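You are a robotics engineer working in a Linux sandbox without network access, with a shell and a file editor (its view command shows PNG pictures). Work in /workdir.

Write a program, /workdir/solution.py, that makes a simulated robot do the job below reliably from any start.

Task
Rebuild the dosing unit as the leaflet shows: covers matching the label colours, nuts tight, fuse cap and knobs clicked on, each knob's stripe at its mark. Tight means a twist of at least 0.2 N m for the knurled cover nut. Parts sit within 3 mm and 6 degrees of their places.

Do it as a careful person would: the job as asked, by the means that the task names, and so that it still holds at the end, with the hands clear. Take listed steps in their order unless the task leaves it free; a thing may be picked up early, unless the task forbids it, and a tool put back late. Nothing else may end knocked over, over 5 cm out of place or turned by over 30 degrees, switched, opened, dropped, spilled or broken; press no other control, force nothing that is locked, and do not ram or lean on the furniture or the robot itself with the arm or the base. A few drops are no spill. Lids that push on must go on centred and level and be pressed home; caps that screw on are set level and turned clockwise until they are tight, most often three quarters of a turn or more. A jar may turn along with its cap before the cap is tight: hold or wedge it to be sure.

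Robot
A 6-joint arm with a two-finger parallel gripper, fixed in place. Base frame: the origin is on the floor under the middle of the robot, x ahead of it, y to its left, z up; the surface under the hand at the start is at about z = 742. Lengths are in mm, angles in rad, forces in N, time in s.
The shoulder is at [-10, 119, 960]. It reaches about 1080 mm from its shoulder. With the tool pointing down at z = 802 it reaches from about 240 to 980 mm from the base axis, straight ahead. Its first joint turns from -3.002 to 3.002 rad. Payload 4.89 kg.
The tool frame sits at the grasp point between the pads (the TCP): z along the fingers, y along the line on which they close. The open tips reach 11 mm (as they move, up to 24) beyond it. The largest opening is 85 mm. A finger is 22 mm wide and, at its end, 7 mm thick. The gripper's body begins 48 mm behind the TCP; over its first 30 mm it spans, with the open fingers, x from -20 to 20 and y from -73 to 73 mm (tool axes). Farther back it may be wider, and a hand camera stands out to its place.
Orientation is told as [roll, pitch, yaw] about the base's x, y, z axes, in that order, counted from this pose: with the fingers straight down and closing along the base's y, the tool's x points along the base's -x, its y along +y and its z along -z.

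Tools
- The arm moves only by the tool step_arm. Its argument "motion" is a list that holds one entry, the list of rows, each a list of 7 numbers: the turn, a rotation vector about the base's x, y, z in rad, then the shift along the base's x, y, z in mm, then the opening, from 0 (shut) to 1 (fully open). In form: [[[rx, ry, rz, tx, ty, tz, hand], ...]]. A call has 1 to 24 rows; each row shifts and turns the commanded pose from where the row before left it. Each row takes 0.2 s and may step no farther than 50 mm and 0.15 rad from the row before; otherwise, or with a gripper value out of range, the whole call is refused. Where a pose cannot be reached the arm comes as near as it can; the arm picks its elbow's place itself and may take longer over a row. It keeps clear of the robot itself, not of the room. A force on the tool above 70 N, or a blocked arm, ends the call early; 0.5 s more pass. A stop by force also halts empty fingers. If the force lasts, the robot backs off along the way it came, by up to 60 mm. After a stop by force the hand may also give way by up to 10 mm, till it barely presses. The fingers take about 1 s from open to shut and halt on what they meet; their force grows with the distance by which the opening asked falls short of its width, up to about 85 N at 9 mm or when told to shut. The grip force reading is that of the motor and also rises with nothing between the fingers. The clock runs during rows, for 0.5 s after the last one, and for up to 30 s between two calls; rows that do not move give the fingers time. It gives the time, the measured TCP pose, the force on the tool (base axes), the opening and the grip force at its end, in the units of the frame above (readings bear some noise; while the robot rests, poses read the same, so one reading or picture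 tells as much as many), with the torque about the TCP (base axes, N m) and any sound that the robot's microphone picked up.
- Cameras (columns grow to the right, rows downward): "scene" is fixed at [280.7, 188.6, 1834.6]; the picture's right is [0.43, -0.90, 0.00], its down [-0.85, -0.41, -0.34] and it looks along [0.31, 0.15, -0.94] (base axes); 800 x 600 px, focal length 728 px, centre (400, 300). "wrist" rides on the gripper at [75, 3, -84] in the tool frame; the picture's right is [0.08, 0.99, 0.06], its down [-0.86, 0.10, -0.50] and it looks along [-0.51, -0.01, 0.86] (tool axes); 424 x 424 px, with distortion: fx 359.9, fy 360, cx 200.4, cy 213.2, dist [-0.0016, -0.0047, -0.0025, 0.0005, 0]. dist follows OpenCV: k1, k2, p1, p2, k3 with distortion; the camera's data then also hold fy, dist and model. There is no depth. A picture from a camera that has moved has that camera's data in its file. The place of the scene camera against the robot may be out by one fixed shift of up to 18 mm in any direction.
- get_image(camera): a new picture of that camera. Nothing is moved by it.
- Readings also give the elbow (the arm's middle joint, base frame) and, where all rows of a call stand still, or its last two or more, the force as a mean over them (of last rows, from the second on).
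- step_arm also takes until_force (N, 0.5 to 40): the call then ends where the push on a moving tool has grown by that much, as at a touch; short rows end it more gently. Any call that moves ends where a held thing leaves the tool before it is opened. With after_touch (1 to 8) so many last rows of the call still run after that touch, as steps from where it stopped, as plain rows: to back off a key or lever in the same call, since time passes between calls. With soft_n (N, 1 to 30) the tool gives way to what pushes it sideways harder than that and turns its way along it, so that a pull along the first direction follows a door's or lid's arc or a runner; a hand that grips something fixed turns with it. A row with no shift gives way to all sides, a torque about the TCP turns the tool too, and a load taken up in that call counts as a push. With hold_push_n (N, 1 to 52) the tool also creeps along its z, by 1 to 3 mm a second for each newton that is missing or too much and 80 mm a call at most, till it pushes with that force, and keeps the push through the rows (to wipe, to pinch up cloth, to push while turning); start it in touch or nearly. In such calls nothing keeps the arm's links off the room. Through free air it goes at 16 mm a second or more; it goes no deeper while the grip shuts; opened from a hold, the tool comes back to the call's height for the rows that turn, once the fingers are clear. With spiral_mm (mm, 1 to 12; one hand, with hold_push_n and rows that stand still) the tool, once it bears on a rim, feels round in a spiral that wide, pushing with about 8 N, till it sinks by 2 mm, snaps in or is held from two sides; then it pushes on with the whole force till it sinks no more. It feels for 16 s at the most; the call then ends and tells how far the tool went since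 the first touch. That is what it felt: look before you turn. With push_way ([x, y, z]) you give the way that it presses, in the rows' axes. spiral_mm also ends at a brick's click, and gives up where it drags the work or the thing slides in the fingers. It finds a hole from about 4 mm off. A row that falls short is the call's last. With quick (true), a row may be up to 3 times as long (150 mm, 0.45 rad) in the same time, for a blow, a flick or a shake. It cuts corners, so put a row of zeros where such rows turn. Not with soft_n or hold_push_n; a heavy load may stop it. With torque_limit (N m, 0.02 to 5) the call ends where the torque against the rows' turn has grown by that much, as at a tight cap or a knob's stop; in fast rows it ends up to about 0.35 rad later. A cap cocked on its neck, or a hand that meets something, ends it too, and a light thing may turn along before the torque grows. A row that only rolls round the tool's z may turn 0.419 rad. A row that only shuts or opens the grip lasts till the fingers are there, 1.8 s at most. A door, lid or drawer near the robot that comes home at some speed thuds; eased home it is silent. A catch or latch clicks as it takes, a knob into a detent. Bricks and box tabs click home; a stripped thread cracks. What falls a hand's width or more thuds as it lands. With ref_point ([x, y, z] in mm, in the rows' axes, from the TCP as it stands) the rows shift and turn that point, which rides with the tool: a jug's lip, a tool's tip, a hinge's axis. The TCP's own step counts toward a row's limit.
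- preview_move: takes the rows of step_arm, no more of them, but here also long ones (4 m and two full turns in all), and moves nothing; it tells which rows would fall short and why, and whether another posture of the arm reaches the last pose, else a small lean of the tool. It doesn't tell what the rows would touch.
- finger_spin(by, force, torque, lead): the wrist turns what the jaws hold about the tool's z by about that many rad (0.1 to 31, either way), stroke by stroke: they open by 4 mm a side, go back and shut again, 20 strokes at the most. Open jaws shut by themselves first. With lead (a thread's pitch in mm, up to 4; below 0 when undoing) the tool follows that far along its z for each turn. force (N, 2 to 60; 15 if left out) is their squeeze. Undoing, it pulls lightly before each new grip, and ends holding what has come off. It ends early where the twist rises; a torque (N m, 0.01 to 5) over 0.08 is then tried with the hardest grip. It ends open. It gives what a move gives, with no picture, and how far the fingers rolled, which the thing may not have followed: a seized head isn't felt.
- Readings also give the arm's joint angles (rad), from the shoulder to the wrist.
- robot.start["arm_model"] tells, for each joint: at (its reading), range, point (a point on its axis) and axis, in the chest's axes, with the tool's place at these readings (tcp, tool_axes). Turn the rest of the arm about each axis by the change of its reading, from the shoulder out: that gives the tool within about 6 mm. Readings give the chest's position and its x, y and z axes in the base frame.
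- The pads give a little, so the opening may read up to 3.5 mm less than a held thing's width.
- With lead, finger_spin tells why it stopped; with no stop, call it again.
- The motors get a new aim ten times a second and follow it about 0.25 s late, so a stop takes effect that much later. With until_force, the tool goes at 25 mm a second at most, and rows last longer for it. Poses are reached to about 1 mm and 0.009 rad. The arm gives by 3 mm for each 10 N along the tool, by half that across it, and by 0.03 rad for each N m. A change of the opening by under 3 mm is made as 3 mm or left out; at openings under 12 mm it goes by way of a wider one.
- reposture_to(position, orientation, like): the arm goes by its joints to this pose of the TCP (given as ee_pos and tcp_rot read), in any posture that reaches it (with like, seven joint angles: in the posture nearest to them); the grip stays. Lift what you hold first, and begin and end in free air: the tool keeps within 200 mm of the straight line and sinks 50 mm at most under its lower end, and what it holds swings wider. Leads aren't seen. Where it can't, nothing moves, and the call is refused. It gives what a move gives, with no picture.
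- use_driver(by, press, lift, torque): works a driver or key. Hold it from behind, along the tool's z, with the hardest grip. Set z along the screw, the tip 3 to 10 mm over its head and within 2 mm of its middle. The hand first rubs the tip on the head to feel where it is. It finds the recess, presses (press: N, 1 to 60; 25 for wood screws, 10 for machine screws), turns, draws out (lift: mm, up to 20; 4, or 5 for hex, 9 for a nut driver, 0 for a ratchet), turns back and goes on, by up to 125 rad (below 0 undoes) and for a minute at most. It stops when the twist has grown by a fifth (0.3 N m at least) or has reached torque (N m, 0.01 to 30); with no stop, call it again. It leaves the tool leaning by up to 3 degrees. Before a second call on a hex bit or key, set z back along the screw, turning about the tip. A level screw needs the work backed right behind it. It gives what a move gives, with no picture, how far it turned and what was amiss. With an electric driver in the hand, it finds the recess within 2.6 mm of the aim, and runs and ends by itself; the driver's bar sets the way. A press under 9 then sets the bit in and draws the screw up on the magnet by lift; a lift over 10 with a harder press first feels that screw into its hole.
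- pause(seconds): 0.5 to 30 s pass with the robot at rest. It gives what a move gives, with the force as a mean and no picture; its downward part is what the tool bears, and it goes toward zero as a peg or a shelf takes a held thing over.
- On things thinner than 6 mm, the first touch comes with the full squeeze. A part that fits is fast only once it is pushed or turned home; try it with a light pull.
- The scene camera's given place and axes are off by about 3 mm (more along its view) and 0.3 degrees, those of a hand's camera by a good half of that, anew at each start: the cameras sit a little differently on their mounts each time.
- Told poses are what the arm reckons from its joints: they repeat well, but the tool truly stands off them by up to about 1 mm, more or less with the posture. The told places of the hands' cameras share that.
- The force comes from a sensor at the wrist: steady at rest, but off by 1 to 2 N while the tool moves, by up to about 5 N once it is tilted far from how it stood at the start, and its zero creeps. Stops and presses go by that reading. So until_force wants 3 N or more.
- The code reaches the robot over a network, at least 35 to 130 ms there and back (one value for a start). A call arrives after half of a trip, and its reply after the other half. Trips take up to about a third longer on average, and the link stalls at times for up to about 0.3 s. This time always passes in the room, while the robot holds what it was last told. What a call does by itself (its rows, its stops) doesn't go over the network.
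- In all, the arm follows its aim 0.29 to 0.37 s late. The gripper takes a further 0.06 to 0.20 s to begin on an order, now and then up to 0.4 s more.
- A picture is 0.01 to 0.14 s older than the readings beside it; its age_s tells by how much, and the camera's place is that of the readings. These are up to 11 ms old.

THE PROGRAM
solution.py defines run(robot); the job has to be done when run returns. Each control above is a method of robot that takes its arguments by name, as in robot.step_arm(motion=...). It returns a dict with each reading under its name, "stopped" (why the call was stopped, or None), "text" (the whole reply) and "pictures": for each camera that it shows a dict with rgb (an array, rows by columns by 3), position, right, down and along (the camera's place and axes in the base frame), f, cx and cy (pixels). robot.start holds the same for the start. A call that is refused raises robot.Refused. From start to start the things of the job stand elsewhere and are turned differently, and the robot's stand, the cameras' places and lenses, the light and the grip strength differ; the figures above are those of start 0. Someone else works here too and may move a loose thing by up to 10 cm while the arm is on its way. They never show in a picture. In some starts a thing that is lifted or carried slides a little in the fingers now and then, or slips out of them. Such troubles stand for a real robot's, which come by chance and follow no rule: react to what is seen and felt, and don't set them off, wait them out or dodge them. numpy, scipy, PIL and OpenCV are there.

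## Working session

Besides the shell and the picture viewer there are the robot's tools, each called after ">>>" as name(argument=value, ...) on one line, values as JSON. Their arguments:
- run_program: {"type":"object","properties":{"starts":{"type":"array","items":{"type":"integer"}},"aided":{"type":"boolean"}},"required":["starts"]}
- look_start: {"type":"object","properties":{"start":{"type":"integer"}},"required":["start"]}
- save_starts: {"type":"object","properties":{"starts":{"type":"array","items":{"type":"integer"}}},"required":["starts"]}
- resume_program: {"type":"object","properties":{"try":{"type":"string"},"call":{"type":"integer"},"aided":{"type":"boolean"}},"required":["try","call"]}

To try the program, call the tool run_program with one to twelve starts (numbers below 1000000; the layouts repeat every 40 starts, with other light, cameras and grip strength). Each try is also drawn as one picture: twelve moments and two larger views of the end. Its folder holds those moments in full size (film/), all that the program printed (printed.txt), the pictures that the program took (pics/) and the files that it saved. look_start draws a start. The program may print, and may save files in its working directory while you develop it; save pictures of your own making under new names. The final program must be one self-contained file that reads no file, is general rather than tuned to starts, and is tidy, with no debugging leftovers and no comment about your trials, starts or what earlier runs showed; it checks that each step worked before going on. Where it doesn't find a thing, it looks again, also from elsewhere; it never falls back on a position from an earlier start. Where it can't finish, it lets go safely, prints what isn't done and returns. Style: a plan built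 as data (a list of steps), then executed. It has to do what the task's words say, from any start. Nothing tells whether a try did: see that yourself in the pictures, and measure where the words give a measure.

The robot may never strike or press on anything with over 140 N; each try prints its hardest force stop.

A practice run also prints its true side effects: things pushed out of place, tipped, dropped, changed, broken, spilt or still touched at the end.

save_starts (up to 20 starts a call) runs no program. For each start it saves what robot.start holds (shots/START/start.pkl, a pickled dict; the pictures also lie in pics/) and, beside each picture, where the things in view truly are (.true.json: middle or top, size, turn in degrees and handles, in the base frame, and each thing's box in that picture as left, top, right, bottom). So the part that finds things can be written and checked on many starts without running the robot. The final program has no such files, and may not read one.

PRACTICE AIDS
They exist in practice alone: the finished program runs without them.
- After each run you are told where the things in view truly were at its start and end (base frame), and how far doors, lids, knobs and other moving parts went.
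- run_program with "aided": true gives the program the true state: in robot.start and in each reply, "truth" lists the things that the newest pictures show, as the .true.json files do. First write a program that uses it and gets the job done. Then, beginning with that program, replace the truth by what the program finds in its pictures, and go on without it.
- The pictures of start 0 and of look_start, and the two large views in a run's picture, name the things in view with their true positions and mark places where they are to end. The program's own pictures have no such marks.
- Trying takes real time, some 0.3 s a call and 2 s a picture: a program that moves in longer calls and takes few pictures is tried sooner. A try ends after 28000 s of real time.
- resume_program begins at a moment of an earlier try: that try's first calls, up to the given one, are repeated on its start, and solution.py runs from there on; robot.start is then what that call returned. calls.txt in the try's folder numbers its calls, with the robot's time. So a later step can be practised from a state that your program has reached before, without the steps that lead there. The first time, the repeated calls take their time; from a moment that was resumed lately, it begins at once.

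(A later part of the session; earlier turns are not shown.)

```bash
cd /workdir && cat src/20_view.py src/25_detect.py
```

```text
# ------------------------------------------------------------------------------ pictures

def tip_reach(width):
    """How far the finger tips reach beyond the TCP at this opening."""
    return np.sqrt(57.5 ** 2 - (width / 2 - 5.5) ** 2) - 33.0


def hand_boxes(width):
    """The gripper as boxes in the tool frame."""
    tip, half = tip_reach(width), width / 2
    finger = [box(-11, 11, half, half + 7.5, tip - 38, tip),
              box(-7.5, 7.5, half + 7, half + 14.5, tip - 38, tip - 8),
              box(-14, 14, half + 1, half + 33, tip - 60, tip - 39),
              box(-19.5, 19.5, half + 1, half + 16, tip - 75, tip - 41),
              box(-14, 14, half + 1, min(half + 46, 74), tip - 78, tip - 58)]
    return finger + [part * [1, -1, 1] for part in finger] + [box(-20, 20, -73, 73, -90, -50),
                                                              box(-40, 40, -45, 45, -240, -70)]


def camera_pose(picture):
    axes = np.column_stack([picture["right"], picture["down"], picture["along"]])
    return Pose(picture["position"], Rotation.from_matrix(axes).as_matrix())


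def sample(image, pixels, mode=cv2.INTER_LINEAR):
    """The image's values at an (a, b, 2) array of pixel places; zero outside it."""
    return cv2.remap(image, pixels.astype(np.float32), None, mode)


def fill_hull(image, pixels, value):
    hull = cv2.convexHull(np.round(np.clip(pixels, -4e3, 4e3) * 16).astype(np.int32))
    cv2.fillConvexPoly(image, hull, value, cv2.LINE_8, 4)


class View:
    """An undistorted picture, its camera's pose and a mask of the pixels that show the room."""

    def __init__(self, picture, camera, tool=None, width=None):
        self.camera, self.tool = camera, tool
        self.focal = np.array([picture["f"], picture.get("fy", picture["f"])])
        self.centre = np.array([picture["cx"], picture["cy"]])
        self.rgb = np.asarray(picture["rgb"], np.float32)
        self.free = np.ones(self.rgb.shape[:2], np.uint8)
        if "dist" in picture:
            K = np.array([[self.focal[0], 0, self.centre[0]], [0, self.focal[1], self.centre[1]],
                          [0, 0, 1]])
            grid = cv2.initUndistortRectifyMap(K, np.asarray(picture["dist"], float), None, K,
                                               self.free.shape[::-1], cv2.CV_32FC2)[0]
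            self.rgb = sample(self.rgb, grid, cv2.INTER_CUBIC)
            self.free = sample(self.free, grid, cv2.INTER_NEAREST)
        if tool is not None:
            for points in hand_boxes(width):
                fill_hull(self.free, self.project(tool(points)), 0)
        self.free = cv2.erode(self.free, np.ones((7, 7), np.uint8), borderValue=0)
        self.rgb = cv2.GaussianBlur(self.rgb, (0, 0), 0.6)
        self.slope = norm(np.dstack(np.gradient(cv2.GaussianBlur(self.rgb, (0, 0), 0.8), axis=(0, 1))))

    def project(self, points, camera=None):
        camera = camera or self.camera
        local = (points - camera.p) @ camera.R
        return local[..., :2] / np.maximum(local[..., 2:], 5.0) * self.focal + self.centre

    def cast(self, pixels, z):
        """Where the rays through these pixels meet the level plane at height z."""
        flat = (np.asarray(pixels, float) - self.centre) / self.focal
        rays = flat @ self.camera.R[:, :2].T + self.camera.R[:, 2]
        return self.camera.p + rays * (z - self.camera.p[2]) / rays[..., 2:]

    def distance(self, z):
        return norm(self.cast(self.centre, z) - self.camera.p)

    def shows(self, points):
        pixels = self.project(np.atleast_2d(points))[None]
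        return sample(self.free, pixels, cv2.INTER_NEAREST)[0] > 0

    def without(self, points):
        """A copy in which what these points enclose is masked out."""
        view = copy(self)
        view.free = self.free.copy()
        points = points[(points - self.camera.p) @ self.camera.R[:, 2] > 20]
        if len(points):
            fill_hull(view.free, self.project(points), 0)
        return view

    def colours(self, points):
        return sample(self.rgb, self.project(np.atleast_2d(points))[None])[0]


# ------------------------------------------------------------------------- outline fitting

@dataclass
class Outline:
    """Sample points on the visible edges of a shape in one view."""
    ends: np.ndarray        # the two model corners between which each sample lies
    share: np.ndarray       # how far along from the first to the second
    normals: np.ndarray     # outward, in the picture
    lengths: np.ndarray     # px of edge that each sample counts for
    inner: np.ndarray       # paint on either side
    outer: np.ndarray

    def points(self, shape):
        a, b = shape.points[self.ends[:, 0]], shape.points[self.ends[:, 1]]
        return a + (b - a) * self.share[:, None]


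def trace(view, thing):
    """Draw the thing back to front and return its visible edges between different paints."""
    shape = thing.shape
    pixels = view.project(thing.at(shape.points))
    eye = thing.pose.inverse()(view.camera.p) / thing.scale
    nearness = -norm(shape.middles[:, :2] - eye[:2])
    order = np.lexsort((nearness, shape.thick, -abs(shape.bases - eye[2])))
    layers = np.zeros(np.multiply(view.free.shape, 3), np.uint8)
    ends, ranks = [], []
    for rank, index in enumerate(order, 1):
        first, last = shape.starts[index:index + 2]
        fill_hull(layers, pixels[first:last] * 3, rank)
        hull = first + cv2.convexHull(np.float32(pixels[first:last]), returnPoints=False)[:, 0]
        ends.append(np.c_[hull, np.roll(hull, -1)])
        ranks.append(np.full(len(hull), rank))
    ends, ranks = np.vstack(ends), np.concatenate(ranks)
    spans = pixels[ends[:, 1]] - pixels[ends[:, 0]]
    counts = np.clip(np.ceil(norm(spans) / 4), 1, 80).astype(int)
    edge = np.repeat(np.arange(len(ends)), counts)
    share = (np.arange(len(edge)) - (np.cumsum(counts) - counts)[edge] + 0.5) / counts[edge]
    places = pixels[ends[edge, 0]] + spans[edge] * share[:, None]
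    normals = unit_vector(spans[edge][:, ::-1] * [1, -1])
    sides = places[:, None] + normals[:, None] * np.array([-0.8, 1.2])[:, None]
    seen = sample(layers, sides * 3, cv2.INTER_NEAREST)
    paint = np.r_[PAINT_NAMES.index(thing.ground), shape.paints[order]]
    own, outer = paint[ranks[edge]], paint[seen[:, 1]]
    keep = ((paint[seen[:, 0]] == own) & (outer != own) & (seen[:, 1] < ranks[edge])
            & sample(view.free, sides, cv2.INTER_NEAREST).all(1))
    mirrored = (own == PAINT_NAMES.index("chrome")) & (seen[:, 1] == 0)
    lengths = (norm(spans) / counts)[edge] * np.where(mirrored, 0.3, 1.0)
    return Outline(*(x[keep] for x in (ends[edge], share, normals, lengths, own, outer)))


def find_edges(view, outline, places, span):
    """Search along each normal; return the offset (px) and the strength of the best edge."""
    steps = np.arange(-span - 1.0, span + 1.01, 0.5)
    line = places[:, None] + outline.normals[:, None] * steps[:, None]
    along = outline.normals[:, None, ::-1] * [1, -1]
    profile = sum(sample(view.rgb, line + along * k) for k in (-1.2, 0, 1.2)) / 3
    fall = profile[:, :-2] - profile[:, 2:]
    inner, outer = PAINT_COLOURS[outline.inner], PAINT_COLOURS[outline.outer]
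    known = inner.any(1) & outer.any(1) & (norm(inner - outer) > 60)
    response = np.where(known[:, None], np.einsum("nkc,nc->nk", fall, unit_vector(inner - outer)),
                        norm(fall))
    before, here, after = response[:, :-2], response[:, 1:-1], response[:, 2:]
    peak = (here >= before) & (here > after) & (here > 0)
    peak &= sample(view.free, line[:, 2:-2], cv2.INTER_NEAREST) > 0
    best = np.argmax(peak * here * np.exp(-0.5 * (steps[2:-2] / span) ** 2), axis=1)
    a, b, c, found = (x[np.arange(len(best)), best] for x in (before, here, after, peak))
    between = 0.25 * (a - c) / np.minimum(a - 2 * b + c, -1e-6)
    return steps[2:-2][best] + between * found, b * found


def freedom(shift=(0, 0, 0), spin=(0, 0, 0), scale=0.0, mount=0.0, frame=np.eye(3)):
    """How far a fit may move a thing along a frame's axes, resize it and correct the camera's mount."""
    sizes = np.r_[shift, spin, scale, mount * np.array([3, 3, 3, 0.005, 0.005, 0.005])]
    return (sizes[:, None] * block_diag(frame.T, frame.T, np.eye(7)))[sizes > 0]


ON_FLOOR = freedom((8, 8, 0), (0, 0, 0.2))


def adjusted(thing, step):
    """The thing and the mount correction that a vector like those of freedom() stands for."""
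    moved = replace(thing, pose=thing.pose.nudged(step), scale=thing.scale + step[6])
    return moved, Pose().nudged(step[7:])


def fit(views, thing, axes=ON_FLOOR, spans=(4, 3, 2, 1.5)):
    """Pull the thing's outline onto the pictures' edges, searching ever less far (px).

    Returns the fitted thing and the correction of the camera's mount.
    """
    x = np.zeros(len(axes))
    score = 0.0
    for span in spans:
        current, mount = adjusted(thing, x @ axes)
        matches, strengths, lengths = [], [], []
        for view in views:
            outline = trace(view, current)
            if len(outline.share):
                points = outline.points(thing.shape)
                places = view.project(current.at(points), view.camera @ mount)
                offsets, strength = find_edges(view, outline, places, span)
                matches.append((view, points, outline.normals,
                                places + outline.normals * offsets[:, None]))
                strengths.append(strength)
                lengths.append(outline.lengths)
        if not matches:
            return replace(thing, score=0.0), Pose()

        def misses(x):
            moved, mount = adjusted(thing, x @ axes)
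            return np.concatenate([
                ((view.project(moved.at(points), view.camera @ mount) - edges) * normals).sum(1)
                for view, points, normals, edges in matches])

        strengths, lengths = np.concatenate(strengths), np.concatenate(lengths)
        miss = misses(x)
        slopes = np.array([(misses(x + step) - miss) / 1e-3 for step in np.eye(len(x)) * 1e-3])
        for _ in range(4 if len(x) else 0):
            weights = lengths * np.minimum(strengths / 15, 1) / (1 + (miss * 3 / span) ** 2) ** 2
            step = -np.linalg.solve(slopes * weights @ slopes.T + 2 * np.eye(len(x)),
                                    slopes * weights @ miss + 2 * x)
            x, miss = x + step, miss + step @ slopes
        hits = np.clip(strengths / 4 - 0.5, 0, 1) * np.exp(-0.5 * (miss / 0.8) ** 2)
        score = hits @ lengths / lengths.sum()
    fitted, mount = adjusted(thing, x @ axes)
    return replace(fitted, score=score), mount


def edge_field(view, grid):
    """Edge directions on a grid of room points, as doubled angles of length up to 1."""
    pixels = view.project(grid)
    stride = np.median(norm(pixels[1:] - pixels[:-1]))
    rgb = sample(cv2.GaussianBlur(view.rgb, (0, 0), max(0.6 * stride, 0.5)), pixels)
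    gy, gx = np.gradient(rgb, axis=(0, 1))
    xx, yy, xy = (gx * gx).sum(2), (gy * gy).sum(2), (gx * gy).sum(2)
    gain = sample(view.free, pixels, cv2.INTER_NEAREST) / (xx + yy + 25)
    return (xx - yy) * gain, 2 * xy * gain


def search(view, thing, reach, cell, yaws=(0.0,), count=1):
    """Slide the thing's outline over a square around it; return the best matches."""
    middle = thing.middle
    size = int(norm((thing.corners - middle)[:, :2]).max() / cell) + 4
    ticks = np.arange(-int(reach / cell) - size, int(reach / cell) + size + 1) * cell
    grid = middle + np.dstack([*np.meshgrid(ticks, ticks), np.zeros((len(ticks),) * 2)])
    fields = edge_field(view, grid)
    depth = 1.5 * cell * norm(view.camera.p - middle) / reach
    best, best_yaw = np.zeros(grid.shape[:2]), np.zeros(grid.shape[:2])
    for yaw in yaws:
        turned = thing.moved(yaw=yaw)
        outline = trace(view, turned)
        if len(outline.share) < 8:
            continue
        points = turned.at(outline.points(thing.shape))
        places = view.project(points)
        flat = view.cast(places, middle[2])
        along = view.cast(places + outline.normals[:, ::-1] * [1, -1], middle[2]) - flat
        angles = 2 * np.arctan2(along[:, 0], -along[:, 1])
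        weights = outline.lengths * np.exp(-((points[:, 2] - middle[2]) / depth) ** 2) + 1e-9
        cells = np.clip(np.round((flat - middle) / cell).astype(int) + size, 0, 2 * size)
        match = 0.0
        for values, wanted in zip(fields, (np.cos(angles), np.sin(angles))):
            kernel = np.zeros((2 * size + 1,) * 2, np.float32)
            np.add.at(kernel, (cells[:, 1], cells[:, 0]), wanted * weights / weights.sum())
            match = match + cv2.filter2D(values, -1, kernel, borderType=cv2.BORDER_CONSTANT)
        best_yaw[match > best] = yaw
        best = np.maximum(best, match)
    best, best_yaw, grid = (x[size:-size, size:-size] for x in (best, best_yaw, grid))
    peaks = np.argwhere((best == ndimage.maximum_filter(best, size // 2 * 2 + 1)) & (best > 0.25))
    peaks = sorted(map(tuple, peaks), key=lambda peak: -best[peak])[:count]
    return [replace(thing.moved(grid[peak] - middle, best_yaw[peak]), score=best[peak])
            for peak in peaks]


def best_of(things):
    return max(things, key=lambda thing: thing.score, default=None)


def all_turns(fold, step):
    return np.arange(0, 2 * np.pi / fold - 1e-6, np.radians(step)) if fold else np.zeros(1)
# ------------------------------------------------------------------------ telling things apart

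def greenness(rgb):
    return (rgb[..., 1] - np.maximum(rgb[..., 0], 0.9 * rgb[..., 2])) / (rgb[..., 1] + 10)


def large_patches(mask):
    """The (column, row) places of each patch of the mask that is not far smaller than the largest."""
    labels, _ = ndimage.label(mask)
    sizes = np.bincount(labels[mask], minlength=1)
    return [np.argwhere(labels == index)[:, ::-1] for index in np.flatnonzero(sizes > sizes.max() / 5)]


def hue_and_saturation(rgb):
    hsv = cv2.cvtColor(np.float32(np.maximum(rgb, 0) + 20)[None], cv2.COLOR_RGB2HSV)[0]
    return hsv[:, 0], hsv[:, 1]


def may_be(rgb, paints):
    """Whether each colour can show that paint, allowing for a camera's colour cast."""
    hue, saturation = hue_and_saturation(rgb)
    own_hue, own_saturation = hue_and_saturation(PAINT_COLOURS[paints])
    return np.where(own_saturation > 0.4,
                    (saturation > 0.3) & (abs(wrap(hue - own_hue, 360)) < 19),
                    (saturation < 0.4) & (greenness(rgb) < 0.25))


def beside_edges(view, thing):
    """The thing's outline, with the colours just inside and just outside of it."""
    outline = trace(view, thing)
    if len(outline.share) < 8:
        return None
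    places = view.project(thing.at(outline.points(thing.shape)))
    return outline, *sample(view.rgb, np.stack([places + k * outline.normals for k in (-2, 3)]))


def on_tray(view, thing):
    sides = beside_edges(view, replace(thing, ground="unknown"))
    return bool(sides) and np.mean(greenness(sides[2][sides[0].outer == 0]) > 0.2) > 0.5


def colour_score(view, thing):
    """Share of the outline along which the thing has the tint that it should have."""
    sides = beside_edges(view, thing)
    if not sides:
        return 0.0
    outline, inside, _ = sides
    weights = outline.lengths * ~np.isin(outline.inner, [PAINT_NAMES.index(name) for name in
                                                         ("chrome", "face", "hole")])
    return weights @ may_be(inside, outline.inner) / (weights.sum() + 1e-6)


def in_view(view, thing):
    return view.shows(thing.at(thing.shape.points)).mean()


def plainness(view, thing):
    """Share of the thing's silhouette that has a plain floor around it."""
    outline = trace(view, replace(thing, ground="unknown"))
    rim = outline.outer == 0
    if rim.sum() < 8:
        return 0.0
    places = view.project(thing.at(outline.points(thing.shape)))[rim]
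    band = places[:, None] + outline.normals[rim, None] * np.arange(5, 11)[:, None]
    return outline.lengths[rim] @ (sample(view.slope, band).max(1) < 12) / outline.lengths[rim].sum()


def rated(view, thing):
    doubt = min(colour_score(view, thing) / 0.75, 1.0) * min(0.5 + 0.7 * plainness(view, thing), 1.0)
    return replace(thing, score=thing.score * doubt)


def resting(kind, point, scale, lying=False):
    if lying:
        return Thing(kind, Pose(point + UP * kind.radius * scale, turn([np.pi / 2, 0, 0])), scale)
    return Thing(kind, Pose(point), scale)


def spot_parts(view, table, scale):
    """All the matches in the picture for parts that rest on the table or in a tray."""
    centre = view.cast(view.centre + [0, 20], table + TRAY_FLOOR / 2)
    reach = 0.65 * norm(view.camera.p - centre)
    patterns = [resting(kind, centre, scale) for kind in (TUBE, HUB, COVERS["red"], NUT, FUSE, CAP, KNOB)]
    patterns.append(resting(FUSE, centre, scale, lying=True))
    for pattern in patterns:
        cell, step = (2.0, 8) if pattern.kind.radius > 30 else (1.0, 15)
        yaws = all_turns(pattern.kind.fold if pattern.upright else 2, step)
        for match in search(view, pattern, reach, cell, yaws, 12):
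            tray = on_tray(view, match)
            level = match.middle[2] + TRAY_FLOOR * (0.5 if tray else -0.5)
            match = match.moved(view.cast(view.project(match.middle), level) - match.middle)
            match.ground = "tray" if tray else "unknown"
            if match.kind in COVERS.values():
                match = max((replace(match, kind=kind, shape=None) for kind in COVERS.values()),
                            key=lambda cover: colour_score(view, cover))
            if match.score > 0.4 and colour_score(view, match) > 0.3 and in_view(view, match) > 0.7:
                yield rated(view, fit([view], match)[0])


def with_rollers_found(views, hub):
    """The upright hub, turned so that its rollers cover the light patches under its disc."""
    yaws, merits = all_turns(HUB.fold, 2), 0.0
    for view in views:
        def drawn(solids):
            mask = np.zeros(view.free.shape, np.uint8)
            for points in solids:
                fill_hull(mask, view.project(points), 1)
            return mask > 0
        under = (drawn([hub.at(cylinder(19.5, 0, 13))]) & (view.free > 0)
                 & ~ndimage.binary_dilation(drawn(hub.solids()[4:]), iterations=2))
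        if under.sum() > 20:
            light = view.rgb[under][:, [0, 2]].min(1)
            light = (light - light.mean()) / (light.std() + 3)
            merits += np.array([drawn(hub.moved(yaw=yaw).solids()[:4])[under] @ light for yaw in yaws])
    merits = ndimage.gaussian_filter1d(merits + 0 * yaws, 2, mode="wrap")
    return hub.moved(yaw=wrap(yaws[np.argmax(merits)], np.pi / 2))
```

```bash
cd /workdir && cat src/30_arm.py src/35_relief.py src/40_cell.py
```

```text
# ----------------------------------------------------------------------------------- arm

FULLY_OPEN = 85.0
CAMERA_BOX = box(40, 100, -25, 25, -125, -70)


class Setback(Exception):
    """An attempt at a step did not work out."""


def tool_pose(position, yaw, lean=(0, 0, 0)):
    return Pose(position, turn(lean) @ yawed(yaw) @ FINGERS_DOWN)


def yaw_and_lean(tool):
    axis = np.cross(-UP, tool.R[:, 2])
    lean = unit_vector(axis) * np.arctan2(norm(axis), -tool.R[2, 2])
    return bearing(-(turn(-lean) @ tool.R)[:, 0]), lean


class Arm:
    """Absolute moves on top of step_arm, the arm's reach, and the hand camera."""

    def __init__(self, robot):
        self.robot, self.reading = robot, robot.start
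        self.opening, self.sounds = min(self.width, FULLY_OPEN), ""
        self.told_mount = self.pose.inverse() @ camera_pose(robot.start["pictures"]["wrist"])
        self.mount = self.told_mount
        self.held = None        # the part between the fingers, posed in the tool frame
        model = robot.start["arm_model"]
        joints, axes = np.array(model["point"]), np.array(model["axis"])
        self.origin = joints[0] + robot.start["chest position"]
        self.length = sum(norm(np.cross(joints[i + 1] - joints[i], axes[1])) for i in (2, 3))
        self.side_offset = (joints[5] - joints[0]) @ axes[1]
        self.wrist_link = abs((joints[6] - joints[5]) @ axes[5])
        self.hand_length = (model["tcp"] - joints[5]) @ axes[6]
        self.roll_limit = model["range"][6][1] - 0.06

    @property
    def pose(self):
        axes = Rotation.from_euler("xyz", self.reading["tcp_rot"]).as_matrix()
        return Pose(self.reading["ee_pos"], axes @ FINGERS_DOWN)

    @property
    def width(self):
        return self.reading["width"]

    @property
    def tips(self):
        return self.pose([0, 0, tip_reach(self.width)])

    @property
    def force(self):
        return np.array(self.reading.get("mean force", self.reading["contact_force"]))

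    @property
    def load(self):
        """The held part, posed in the room."""
        return replace(self.held, pose=self.pose @ self.held.pose)

    def azimuth(self, point):
        """The first joint's angle that brings the wrist over this point."""
        offset = (point - self.origin)[:2]
        return bearing(offset) - np.arcsin(min(self.side_offset / norm(offset), 1.0))

    def wrist(self, tool):
        """The middle of the last wrist joint, and the directions of the two links before it."""
        middle = tool([0, 0, -self.hand_length])
        across = heading(self.azimuth(middle) + np.pi / 2)
        return middle, unit_vector(np.cross(tool.R[:, 2], across)), across

    def posture(self, tool):
        """How much farther out and in (mm) the arm could go, and the last joint's angle."""
        middle, link, across = self.wrist(tool)
        offset = middle - self.origin
        stretch = norm(offset - self.side_offset * across - self.wrist_link * link)
        # On the left, the elbow meets the robot's stand sooner.
        nearest = np.interp(bearing(offset), (0.5, 0.9), (290, 420))
        roll = np.arctan2(link @ tool.R[:, 1], -link @ tool.R[:, 0])
        return self.length - stretch, norm(offset[:2]) - nearest, roll

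    def reaches(self, tool):
        outward, inward, roll = self.posture(tool)
        return min(outward, inward) > 5 and abs(roll) < self.roll_limit

    def within_reach(self, tool):
        """The pose, shifted towards the robot or away from it as far as needed."""
        for _ in range(30):
            outward, inward, _ = self.posture(tool)
            if min(outward, inward) > 4:
                break
            shift = min(outward - 5, 0) - min(inward - 5, 0)
            tool = tool.shifted(shift * heading(bearing(tool.p - self.origin)))
        return tool

    def bulk(self, tool):
        """Points on the gripper's body, the camera and the underside of the wrist."""
        middle, link, across = self.wrist(tool)
        joints = middle - np.cumsum([0 * UP, self.wrist_link * link, self.side_offset * across], 0)
        return np.vstack([tool(np.vstack([CAMERA_BOX, *hand_boxes(0)[-2:]])),
                          *(joint + disc(40, -48, corners=8) for joint in joints)])

    def between(self, start, goal, pace):
        """One pose for each row from start to goal, never rolling past the last joint's stop."""
        ends = []
        for tool in (start, goal):
            yaw, lean = yaw_and_lean(tool)
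            unwound = self.azimuth(self.wrist(tool)[0]) - self.posture(tool)[2]
            ends.append(np.r_[tool.p, unwound + wrap(yaw - unwound), lean])
        change = ends[1] - ends[0]
        count = int(max(norm(change[:3]) / pace, (abs(change[3]) + norm(change[4:])) / 0.14)) + 1
        return [tool_pose(row[:3], row[3], row[4:]) for row in np.linspace(*ends, count + 1)[1:]]

    def record(self, reading):
        self.reading = reading
        self.sounds += str(reading.get("heard", ""))

    def move(self, *goals, pace=47.0, opening=None, rest=0, **options):
        """Go through the poses at `pace` mm a row. Returns False if the move was cut short."""
        if opening is not None:
            self.opening = float(np.clip(opening, 0, FULLY_OPEN))
        path = [self.pose]
        for goal in goals:
            path += self.between(path[-1], goal, pace)
        path += [path[-1]] * rest
        for first in range(0, len(path) - 1, 24):
            leg = path[first:first + 25]
            rows = [np.r_[turn_vector(b.R @ a.R.T), b.p - a.p, self.opening / FULLY_OPEN]
                    .round(6).tolist() for a, b in zip(leg, leg[1:])]
            self.record(self.robot.step_arm(motion=[rows], **options))
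            if self.reading["stopped"] or "out of reach" in self.reading["text"]:
                return False
        return True

    def shift(self, *offsets, **options):
        """A move without any turn, which is the most exact kind."""
        return self.move(*map(self.pose.shifted, offsets), **options)

    def ease_off(self):
        """Take back a downward push, so that the hand does not lunge when it opens."""
        for _ in range(4):
            if self.force[2] > 4:
                self.shift(UP * 0.36 * self.force[2], pace=5, rest=2)

    def travel(self, *goals, **options):
        """A move through free air."""
        if not self.move(*goals, **options):
            raise Setback(f"the arm was stopped ({self.reading['stopped'] or 'out of reach'})")

    def grip(self, opening):
        self.move(opening=opening, rest=1)

    def picture(self):
        picture = self.robot.get_image(camera="wrist")["pictures"]["wrist"]
        return dict(picture, width=self.width)

    def view(self, picture=None):
        picture = picture or self.picture()
        tool = camera_pose(picture) @ self.told_mount.inverse()
        return View(picture, tool @ self.mount, tool, picture["width"])

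    def past_load(self, view):
        """The view with the held part masked out."""
        for points in self.load.solids() if self.held else ():
            view = view.without(points)
        return view
# ------------------------------------------------------------------------ room for the hand

@lru_cache(maxsize=None)
def hand_points(width):
    """Points that fill the hand and the room that its fingers sweep as they close."""
    lattice = np.stack(np.meshgrid(*[np.linspace(0, 1, 6)] * 3), -1).reshape(-1, 3)
    return np.vstack([part.min(0) + lattice * np.ptp(part, axis=0)
                      for part in hand_boxes(width) + hand_boxes(width - 9)[:6:5] + [CAMERA_BOX]])


class Relief:
    """The heights of what stands around a point, on a grid of 1 mm."""

    REACH = 170

    def __init__(self, centre, floor, solids):
        self.corner = at_height(centre - self.REACH, floor)
        self.heights = np.zeros((2 * self.REACH + 1,) * 2, np.float32)
        for points in sorted(solids, key=lambda points: points[:, 2].max()):
            fill_hull(self.heights, (points - self.corner)[:, :2], points[:, 2].max() - floor)

    def with_clutter(self, view, table, known):
        """Add the trays' rims, and every edge in the view that no known solid accounts for."""
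        ticks = np.arange(len(self.heights))
        grid = self.corner + np.dstack([*np.meshgrid(ticks, ticks), 0 * self.heights])
        foot, pixels = (view.project(grid + UP * (table + z - self.corner[2])) for z in (0, TRAY_RIM))
        shown, green = True, True
        for places in (foot, pixels):
            shown &= sample(view.free, places, cv2.INTER_NEAREST) > 0
            green &= greenness(sample(view.rgb, places)) > 0.2
        trays = np.zeros(shown.shape, np.uint8)
        for patch in large_patches(green & shown):
            fill_hull(trays, patch, 1)
        rims = (trays > 0) & (ndimage.distance_transform_edt((trays > 0) | ~shown) < 7)
        for points in known:
            view = view.without(points)
        edges = sample(view.slope * cv2.erode(view.free, np.ones((9, 9), np.uint8)), pixels) > 9
        tops = table + np.where(ndimage.maximum_filter(trays, 15), TRAY_RIM, 60) - self.corner[2]
        relief = Relief(self.corner + self.REACH, self.corner[2], [])
        relief.heights = np.maximum(self.heights, (edges | rims) * tops)
        return relief

    @cached_property
    def gaps(self):
        """For each height, the level distance to what reaches up to it; below zero within."""
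        levels = (np.uint8(self.heights <= z) for z in range(int(self.heights.max()) + 2))
        return np.array([np.minimum(cv2.distanceTransform(free, cv2.DIST_L2, 3), 50)
                         - np.minimum(cv2.distanceTransform(1 - free, cv2.DIST_L2, 3), 50)
                         for free in levels])

    def clearance(self, tool, width):
        """The least level gap between the hand and anything else."""
        points = tool(hand_points(round(width))) - self.corner
        x, y, z = np.clip(np.round(points).astype(int), 0, np.array(self.gaps.shape[::-1]) - 1).T
        return self.gaps[z, y, x].min() if points[:, 2].min() > 0.5 else -np.inf
# ----------------------------------------------------------------------- what stands where

TABLE_GUESS = 742.0
CRUISING_HEIGHT = 118.0     # above the table; nothing that belongs to the job stands higher
PLAUSIBLE, CONVINCING = 0.45, 0.6


class Bench:
    """What is known about the table, the unit and the loose parts, and the looks that tell it."""

    def __init__(self, robot, arm):
        self.arm = arm
        self.table = TABLE_GUESS
        self.unit = None
        self.loose = []
        x, y = np.meshgrid(np.arange(-100, 1250, 10.0), np.arange(-1100, 1200, 10.0))
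        self.cells = np.dstack([x, y, np.full(x.shape, self.table)])
        self.radius = norm((self.cells - arm.origin)[..., :2])
        self.green, self.plain, self.seen = np.zeros((3, *x.shape), bool)
        self.bumps = []         # solids where the fingers have met something unseen
        picture = robot.start["pictures"]["scene"]
        self.note_trays(View(picture, camera_pose(picture)))

    def cell_of(self, points):
        """Rows and columns of the map, as fractions."""
        return ((points - self.cells[0, 0])[..., 1::-1] / 10).T

    def note_trays(self, view, reach=np.inf):
        """Update the work area, which spans the trays, the unit and the robot."""
        green = greenness(sample(view.rgb, view.project(self.cells))) > 0.25
        green &= norm(self.cells - view.camera.p) < reach
        self.green = ndimage.binary_closing(
            self.green | ndimage.binary_opening(green, np.ones((3, 3))), np.ones((13, 13)))
        area = np.zeros(self.green.shape, np.uint8)
        fixed = np.vstack([self.arm.origin, *(self.unit.at(HOUSING) if self.unit else ())])
        fill_hull(area, np.vstack([*large_patches(self.green), self.cell_of(fixed)[::-1].T]), 1)
        self.outside = 10 * ndimage.distance_transform_edt(area == 0)

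    def beyond(self, points):
        """How far outside the work area the points lie."""
        places = self.cell_of(np.atleast_2d(points))
        return ndimage.map_coordinates(self.outside, places, order=1, mode="nearest")

    def headroom(self, points, least=CRUISING_HEIGHT):
        """How far the points could sink. Outside the work area, tall things may stand."""
        return (points[:, 2] - self.table - np.clip(1.6 * self.beyond(points), least, 250)).min()

    def arm_headroom(self, tool):
        """The same for the arm at a grasp, where it only has to clear the unit and the parts."""
        points = self.arm.bulk(tool)
        over_unit = (abs(self.unit.pose.inverse()(points))[:, :2] < (190, 130)).all(1)
        return self.headroom(points, np.where(over_unit, 100, 30))

    def cruising(self, tool):
        """The nearest pose within reach at which the hand and its load clear everything."""
        arm = self.arm
        carried = np.vstack(hand_boxes(20) + ([arm.held.corners] if arm.held else []))
        for _ in range(2):
            lift = -self.headroom(np.vstack([tool(carried), arm.bulk(tool)]))
            tool = arm.within_reach(tool.shifted(UP * max(lift, 0)))
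        return tool

    def fly(self, goal, opening=None):
        """Travel to the goal by way of a safe height."""
        arm = self.arm
        first, last = self.cruising(arm.pose), self.cruising(goal)
        if opening is not None and first.p[2] > arm.pose.p[2] + 30:
            arm.travel(first)
        arm.travel(first, *map(self.cruising, arm.between(first, last, 44)), goal, opening=opening)

    def look(self, target, distance, roll=0.0, pitch=0.0):
        """Take a picture with the target a little above its middle, leaning if need be."""
        arm, outward = self.arm, bearing(target - self.arm.origin)
        choices = []
        for extra in np.arange(-10, 11, 2) * 0.05:
            tool = tool_pose((0, 0, 0), outward + roll, (pitch + extra) * heading(outward + np.pi / 2))
            tool = tool.shifted(target - (tool @ arm.mount)([0, -0.08 * distance, distance]))
            safe = self.cruising(tool)
            choices.append((norm(safe.p - tool.p) + 120 * abs(extra), safe))
        self.fly(min(choices, key=lambda choice: choice[0])[1], None if arm.held else FULLY_OPEN)
        picture = arm.picture()
        self.note_trays(arm.view(picture), 1.5 * distance)
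        return picture

    def spot_unit(self, target):
        """Look at the target from afar and return the best match for the unit."""
        view = self.arm.past_load(self.arm.view(self.look(target, 400)))
        place = Pose(view.cast(view.centre - [0, 30], target[2]))
        if self.unit:
            patterns, axes = [replace(self.unit, pose=place)], ON_FLOOR
        else:
            patterns = [Thing(UNIT, place, scale, "deck") for scale in (0.95, 1.02)]
            axes = freedom((8, 8, 6), (0, 0, 0.1), 0.04)
        return best_of(fit([view], match, axes, (8, 6, 4, 3, 2, 1.5))[0] for pattern in patterns
                       for match in search(view, pattern, 200, 3.5, all_turns(1, 5), 3))

    def find_unit(self):
        """Look where the unit was or between the trays, then all along the table."""
        deck = self.unit.pose.p[2] if self.unit else self.table + DECK_HEIGHT
        targets = [self.arm.origin + 620 * heading(angle) for angle in (0.45, 0.1, 0.8, -0.25, 1.15)]
        if self.green.any():
            targets.insert(0, (self.cells[self.green].min(0) + self.cells[self.green].max(0)) / 2)
        if self.unit:
            targets.insert(0, self.unit.pose.p)
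        for target in targets:
            target = at_height(target, deck)
            for _ in range(3):
                match = self.spot_unit(target)
                print("unit", match and (match.score, match.pose.p, match.scale))  # DEV
                if not match or match.score < PLAUSIBLE:
                    break
                if norm(match.pose.p - target) < 40 and match.score > (CONVINCING if self.unit else 0.68):
                    self.unit = match
                    return
                target = at_height(match.pose.p, deck)
        raise Setback("the dosing unit was not found")

    def calibrate(self):
        """Fit the unit and the hand camera's mount together, from far and near around the unit."""
        arm, pictures = self.arm, []
        for looks, spans in (
                (((380, 1.0, 0.0), (260, 2.15, 0.0), (300, -0.2, 0.45), (260, -2.6, 0.0)),
                 (16, 14, 12, 10, 8, 6, 4, 3, 2)),
                (((180, -1.7, 0.0), (200, -0.2, -0.25), (180, 1.3, 0.0)), (6, 4, 3, 2, 2, 1.5, 1.5))):
            pictures += [self.look(self.unit.pose.p, distance, roll, pitch)
                         for distance, roll, pitch in looks]
            self.unit, correction = fit([arm.view(picture) for picture in pictures], self.unit,
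                                        freedom((8, 8, 8), (0, 0, 0.1), 0.04, 2.0), spans)
            arm.mount = arm.mount @ correction
            print("calib", self.unit.score, self.unit.pose.p, self.unit.scale, correction.p, turn_vector(correction.R) * 1e3)  # DEV
        if self.unit.score < CONVINCING:
            self.unit, arm.mount = None, arm.told_mount
            raise Setback("the pictures of the dosing unit disagree")
        self.table = self.cells[..., 2] = self.unit.pose.p[2] - DECK_HEIGHT * self.unit.scale
        NOTES.append(("calib", arm.mount.p, arm.mount.R, self.unit.pose.p, self.unit.pose.R, self.unit.scale))  # DEV
        return [arm.view(picture) for picture in pictures]

    def note(self, view):
        """Bring the list of loose parts and the map of the table up to date with a picture."""
        view = view.without(self.unit.at(UNIT_BULK))
        pixels = view.project(self.cells)
        shown = sample(cv2.erode(view.free, np.ones((25, 25), np.uint8)), pixels, cv2.INTER_NEAREST) > 0
        shown &= norm(self.cells - view.cast(view.centre, self.table)) < 200
        self.seen |= shown
        self.plain[shown] = (sample(cv2.dilate(view.slope, np.ones((15, 15))), pixels) < 9)[shown]
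        found = [part for part in spot_parts(view, self.table, self.unit.scale) 
                 if part.score > PLAUSIBLE and self.may_lie_at(part)]
        unseen = [part for part in self.loose if in_view(view, part) < 0.98
                  or norm(part.middle - view.cast(view.centre, self.table)) > 0.55 * view.distance(self.table)]
        self.loose = []
        for part in sorted(found + unseen, key=lambda part: -part.score * part.kind.radius ** 0.5):
            if not any(part.overlaps(other) for other in self.loose):
                self.loose.append(part)
        return [part for part in found if not any(
            part.overlaps(other) and other.kind is not part.kind for other in self.loose)]

    def may_lie_at(self, part):
        """Outside the work area, only a match with bare table around it counts."""
        ring = abs(norm((self.cells - part.middle)[..., :2]) - part.kind.radius - 50) < 12
        return self.beyond(part.middle)[0] < 25 or self.plain[ring].mean() > 0.55

    def sweep(self, near):
        """Look over the trays, the work area and then beyond it, yielding after each picture."""
        unit = (abs(self.unit.pose.inverse()(self.cells))[..., :2] < (150, 90)).all(-1)
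        table = ~unit & (self.radius > 190) & (self.radius < 1150)
        for area, roll, afresh in ((self.green, 0.0, False), (self.outside < 40, 0.0, False),
                                   (self.outside < 110, 1.0, True), (self.outside < 300, 0.0, False),
                                   (self.outside < 110, -1.3, True)):
            self.seen &= not afresh
            while True:
                wanted = area & table & ~self.seen
                gain = ndimage.gaussian_filter(wanted.astype(float), 9) * wanted
                yield roll, gain.max() < 0.04
                if gain.max() < 0.04:
                    break
                best = np.unravel_index(np.argmax(gain / (300 + norm(self.cells - near))), gain.shape)
                self.seen |= norm(self.cells - self.cells[best]) < 60
                self.note(self.arm.view(self.look(self.cells[best], 330, roll)))

    def locate(self, kind):
        """Return a part of this kind and the close view that has just confirmed it.

        Clear matches are looked into at once, doubtful ones at the end of a sweep.
        """
        tried = []
        for roll, swept in self.sweep(self.arm.pose.p):
            for _ in range(5):
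                guess = max((part for part in self.loose if part.kind is kind
                             and (swept or part.score > kind.threshold)
                             and sum(part.overlaps(other) for other in tried) < 2),
                            key=self.promise, default=None)
                if not guess:
                    break
                tried.append(guess)
                self.loose.remove(guess)
                view = self.arm.view(self.look(guess.middle, 235, roll))
                matches = [part for part in self.note(view) if part.kind is kind
                           and part.score > kind.threshold and part.overlaps(guess)]
                print("locate", kind.name, round(guess.score, 2), guess.pose.p, [(round(m.score, 2), m.pose.p) for m in matches])  # DEV
                if matches:
                    return best_of(matches), view
                if guess.score > kind.threshold:
                    self.note(self.arm.view(self.look(guess.middle, 350, roll + 0.6)))
            if swept:
                tried.clear()
        raise Setback(f"no {kind.name} was found")

    def promise(self, part):
        """Of the clearly seen parts in the work area, the nearest comes first."""
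        return (min(part.score - part.kind.threshold, 0.2) - self.beyond(part.middle)[0] / 500
                - norm(part.pose.p - self.arm.origin) / 3000)

    def relief(self, centre, floor, but=None):
        others = [part for part in self.loose if part.score > part.kind.threshold
                  and not (but and part.overlaps(but))]
        solids = [points for thing in [self.unit, *others] for points in thing.solids()]
        return Relief(centre, floor, solids + self.bumps + [self.unit.at(HOUSING)])

    def free_spot(self, near):
        """An empty place within easy reach, on a tray or on the table between the trays."""
        inside = 10 * ndimage.distance_transform_edt(self.outside == 0)
        allowed = (inside > 40) & (abs(self.radius - 620) < 180)
        for _ in range(8):
            room = 10 * ndimage.distance_transform_edt(self.plain | ~self.seen)
            room = np.minimum(room, norm((self.cells - self.unit.pose.p)[..., :2]) - 190)
            merit = np.where(allowed, np.minimum(room, 110) - 0.03 * norm(self.cells - near), -np.inf)
            best = np.unravel_index(np.argmax(merit), merit.shape)
            view = self.arm.view(self.look(self.cells[best], 330))
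            self.note(view)
            if self.plain[norm(self.cells - self.cells[best]) < 70].all():
                tray = greenness(view.colours(self.cells[best])[0]) > 0.2
                return self.cells[best] + UP * TRAY_FLOOR * tray
        raise Setback("there is no free place to set a part down")
```

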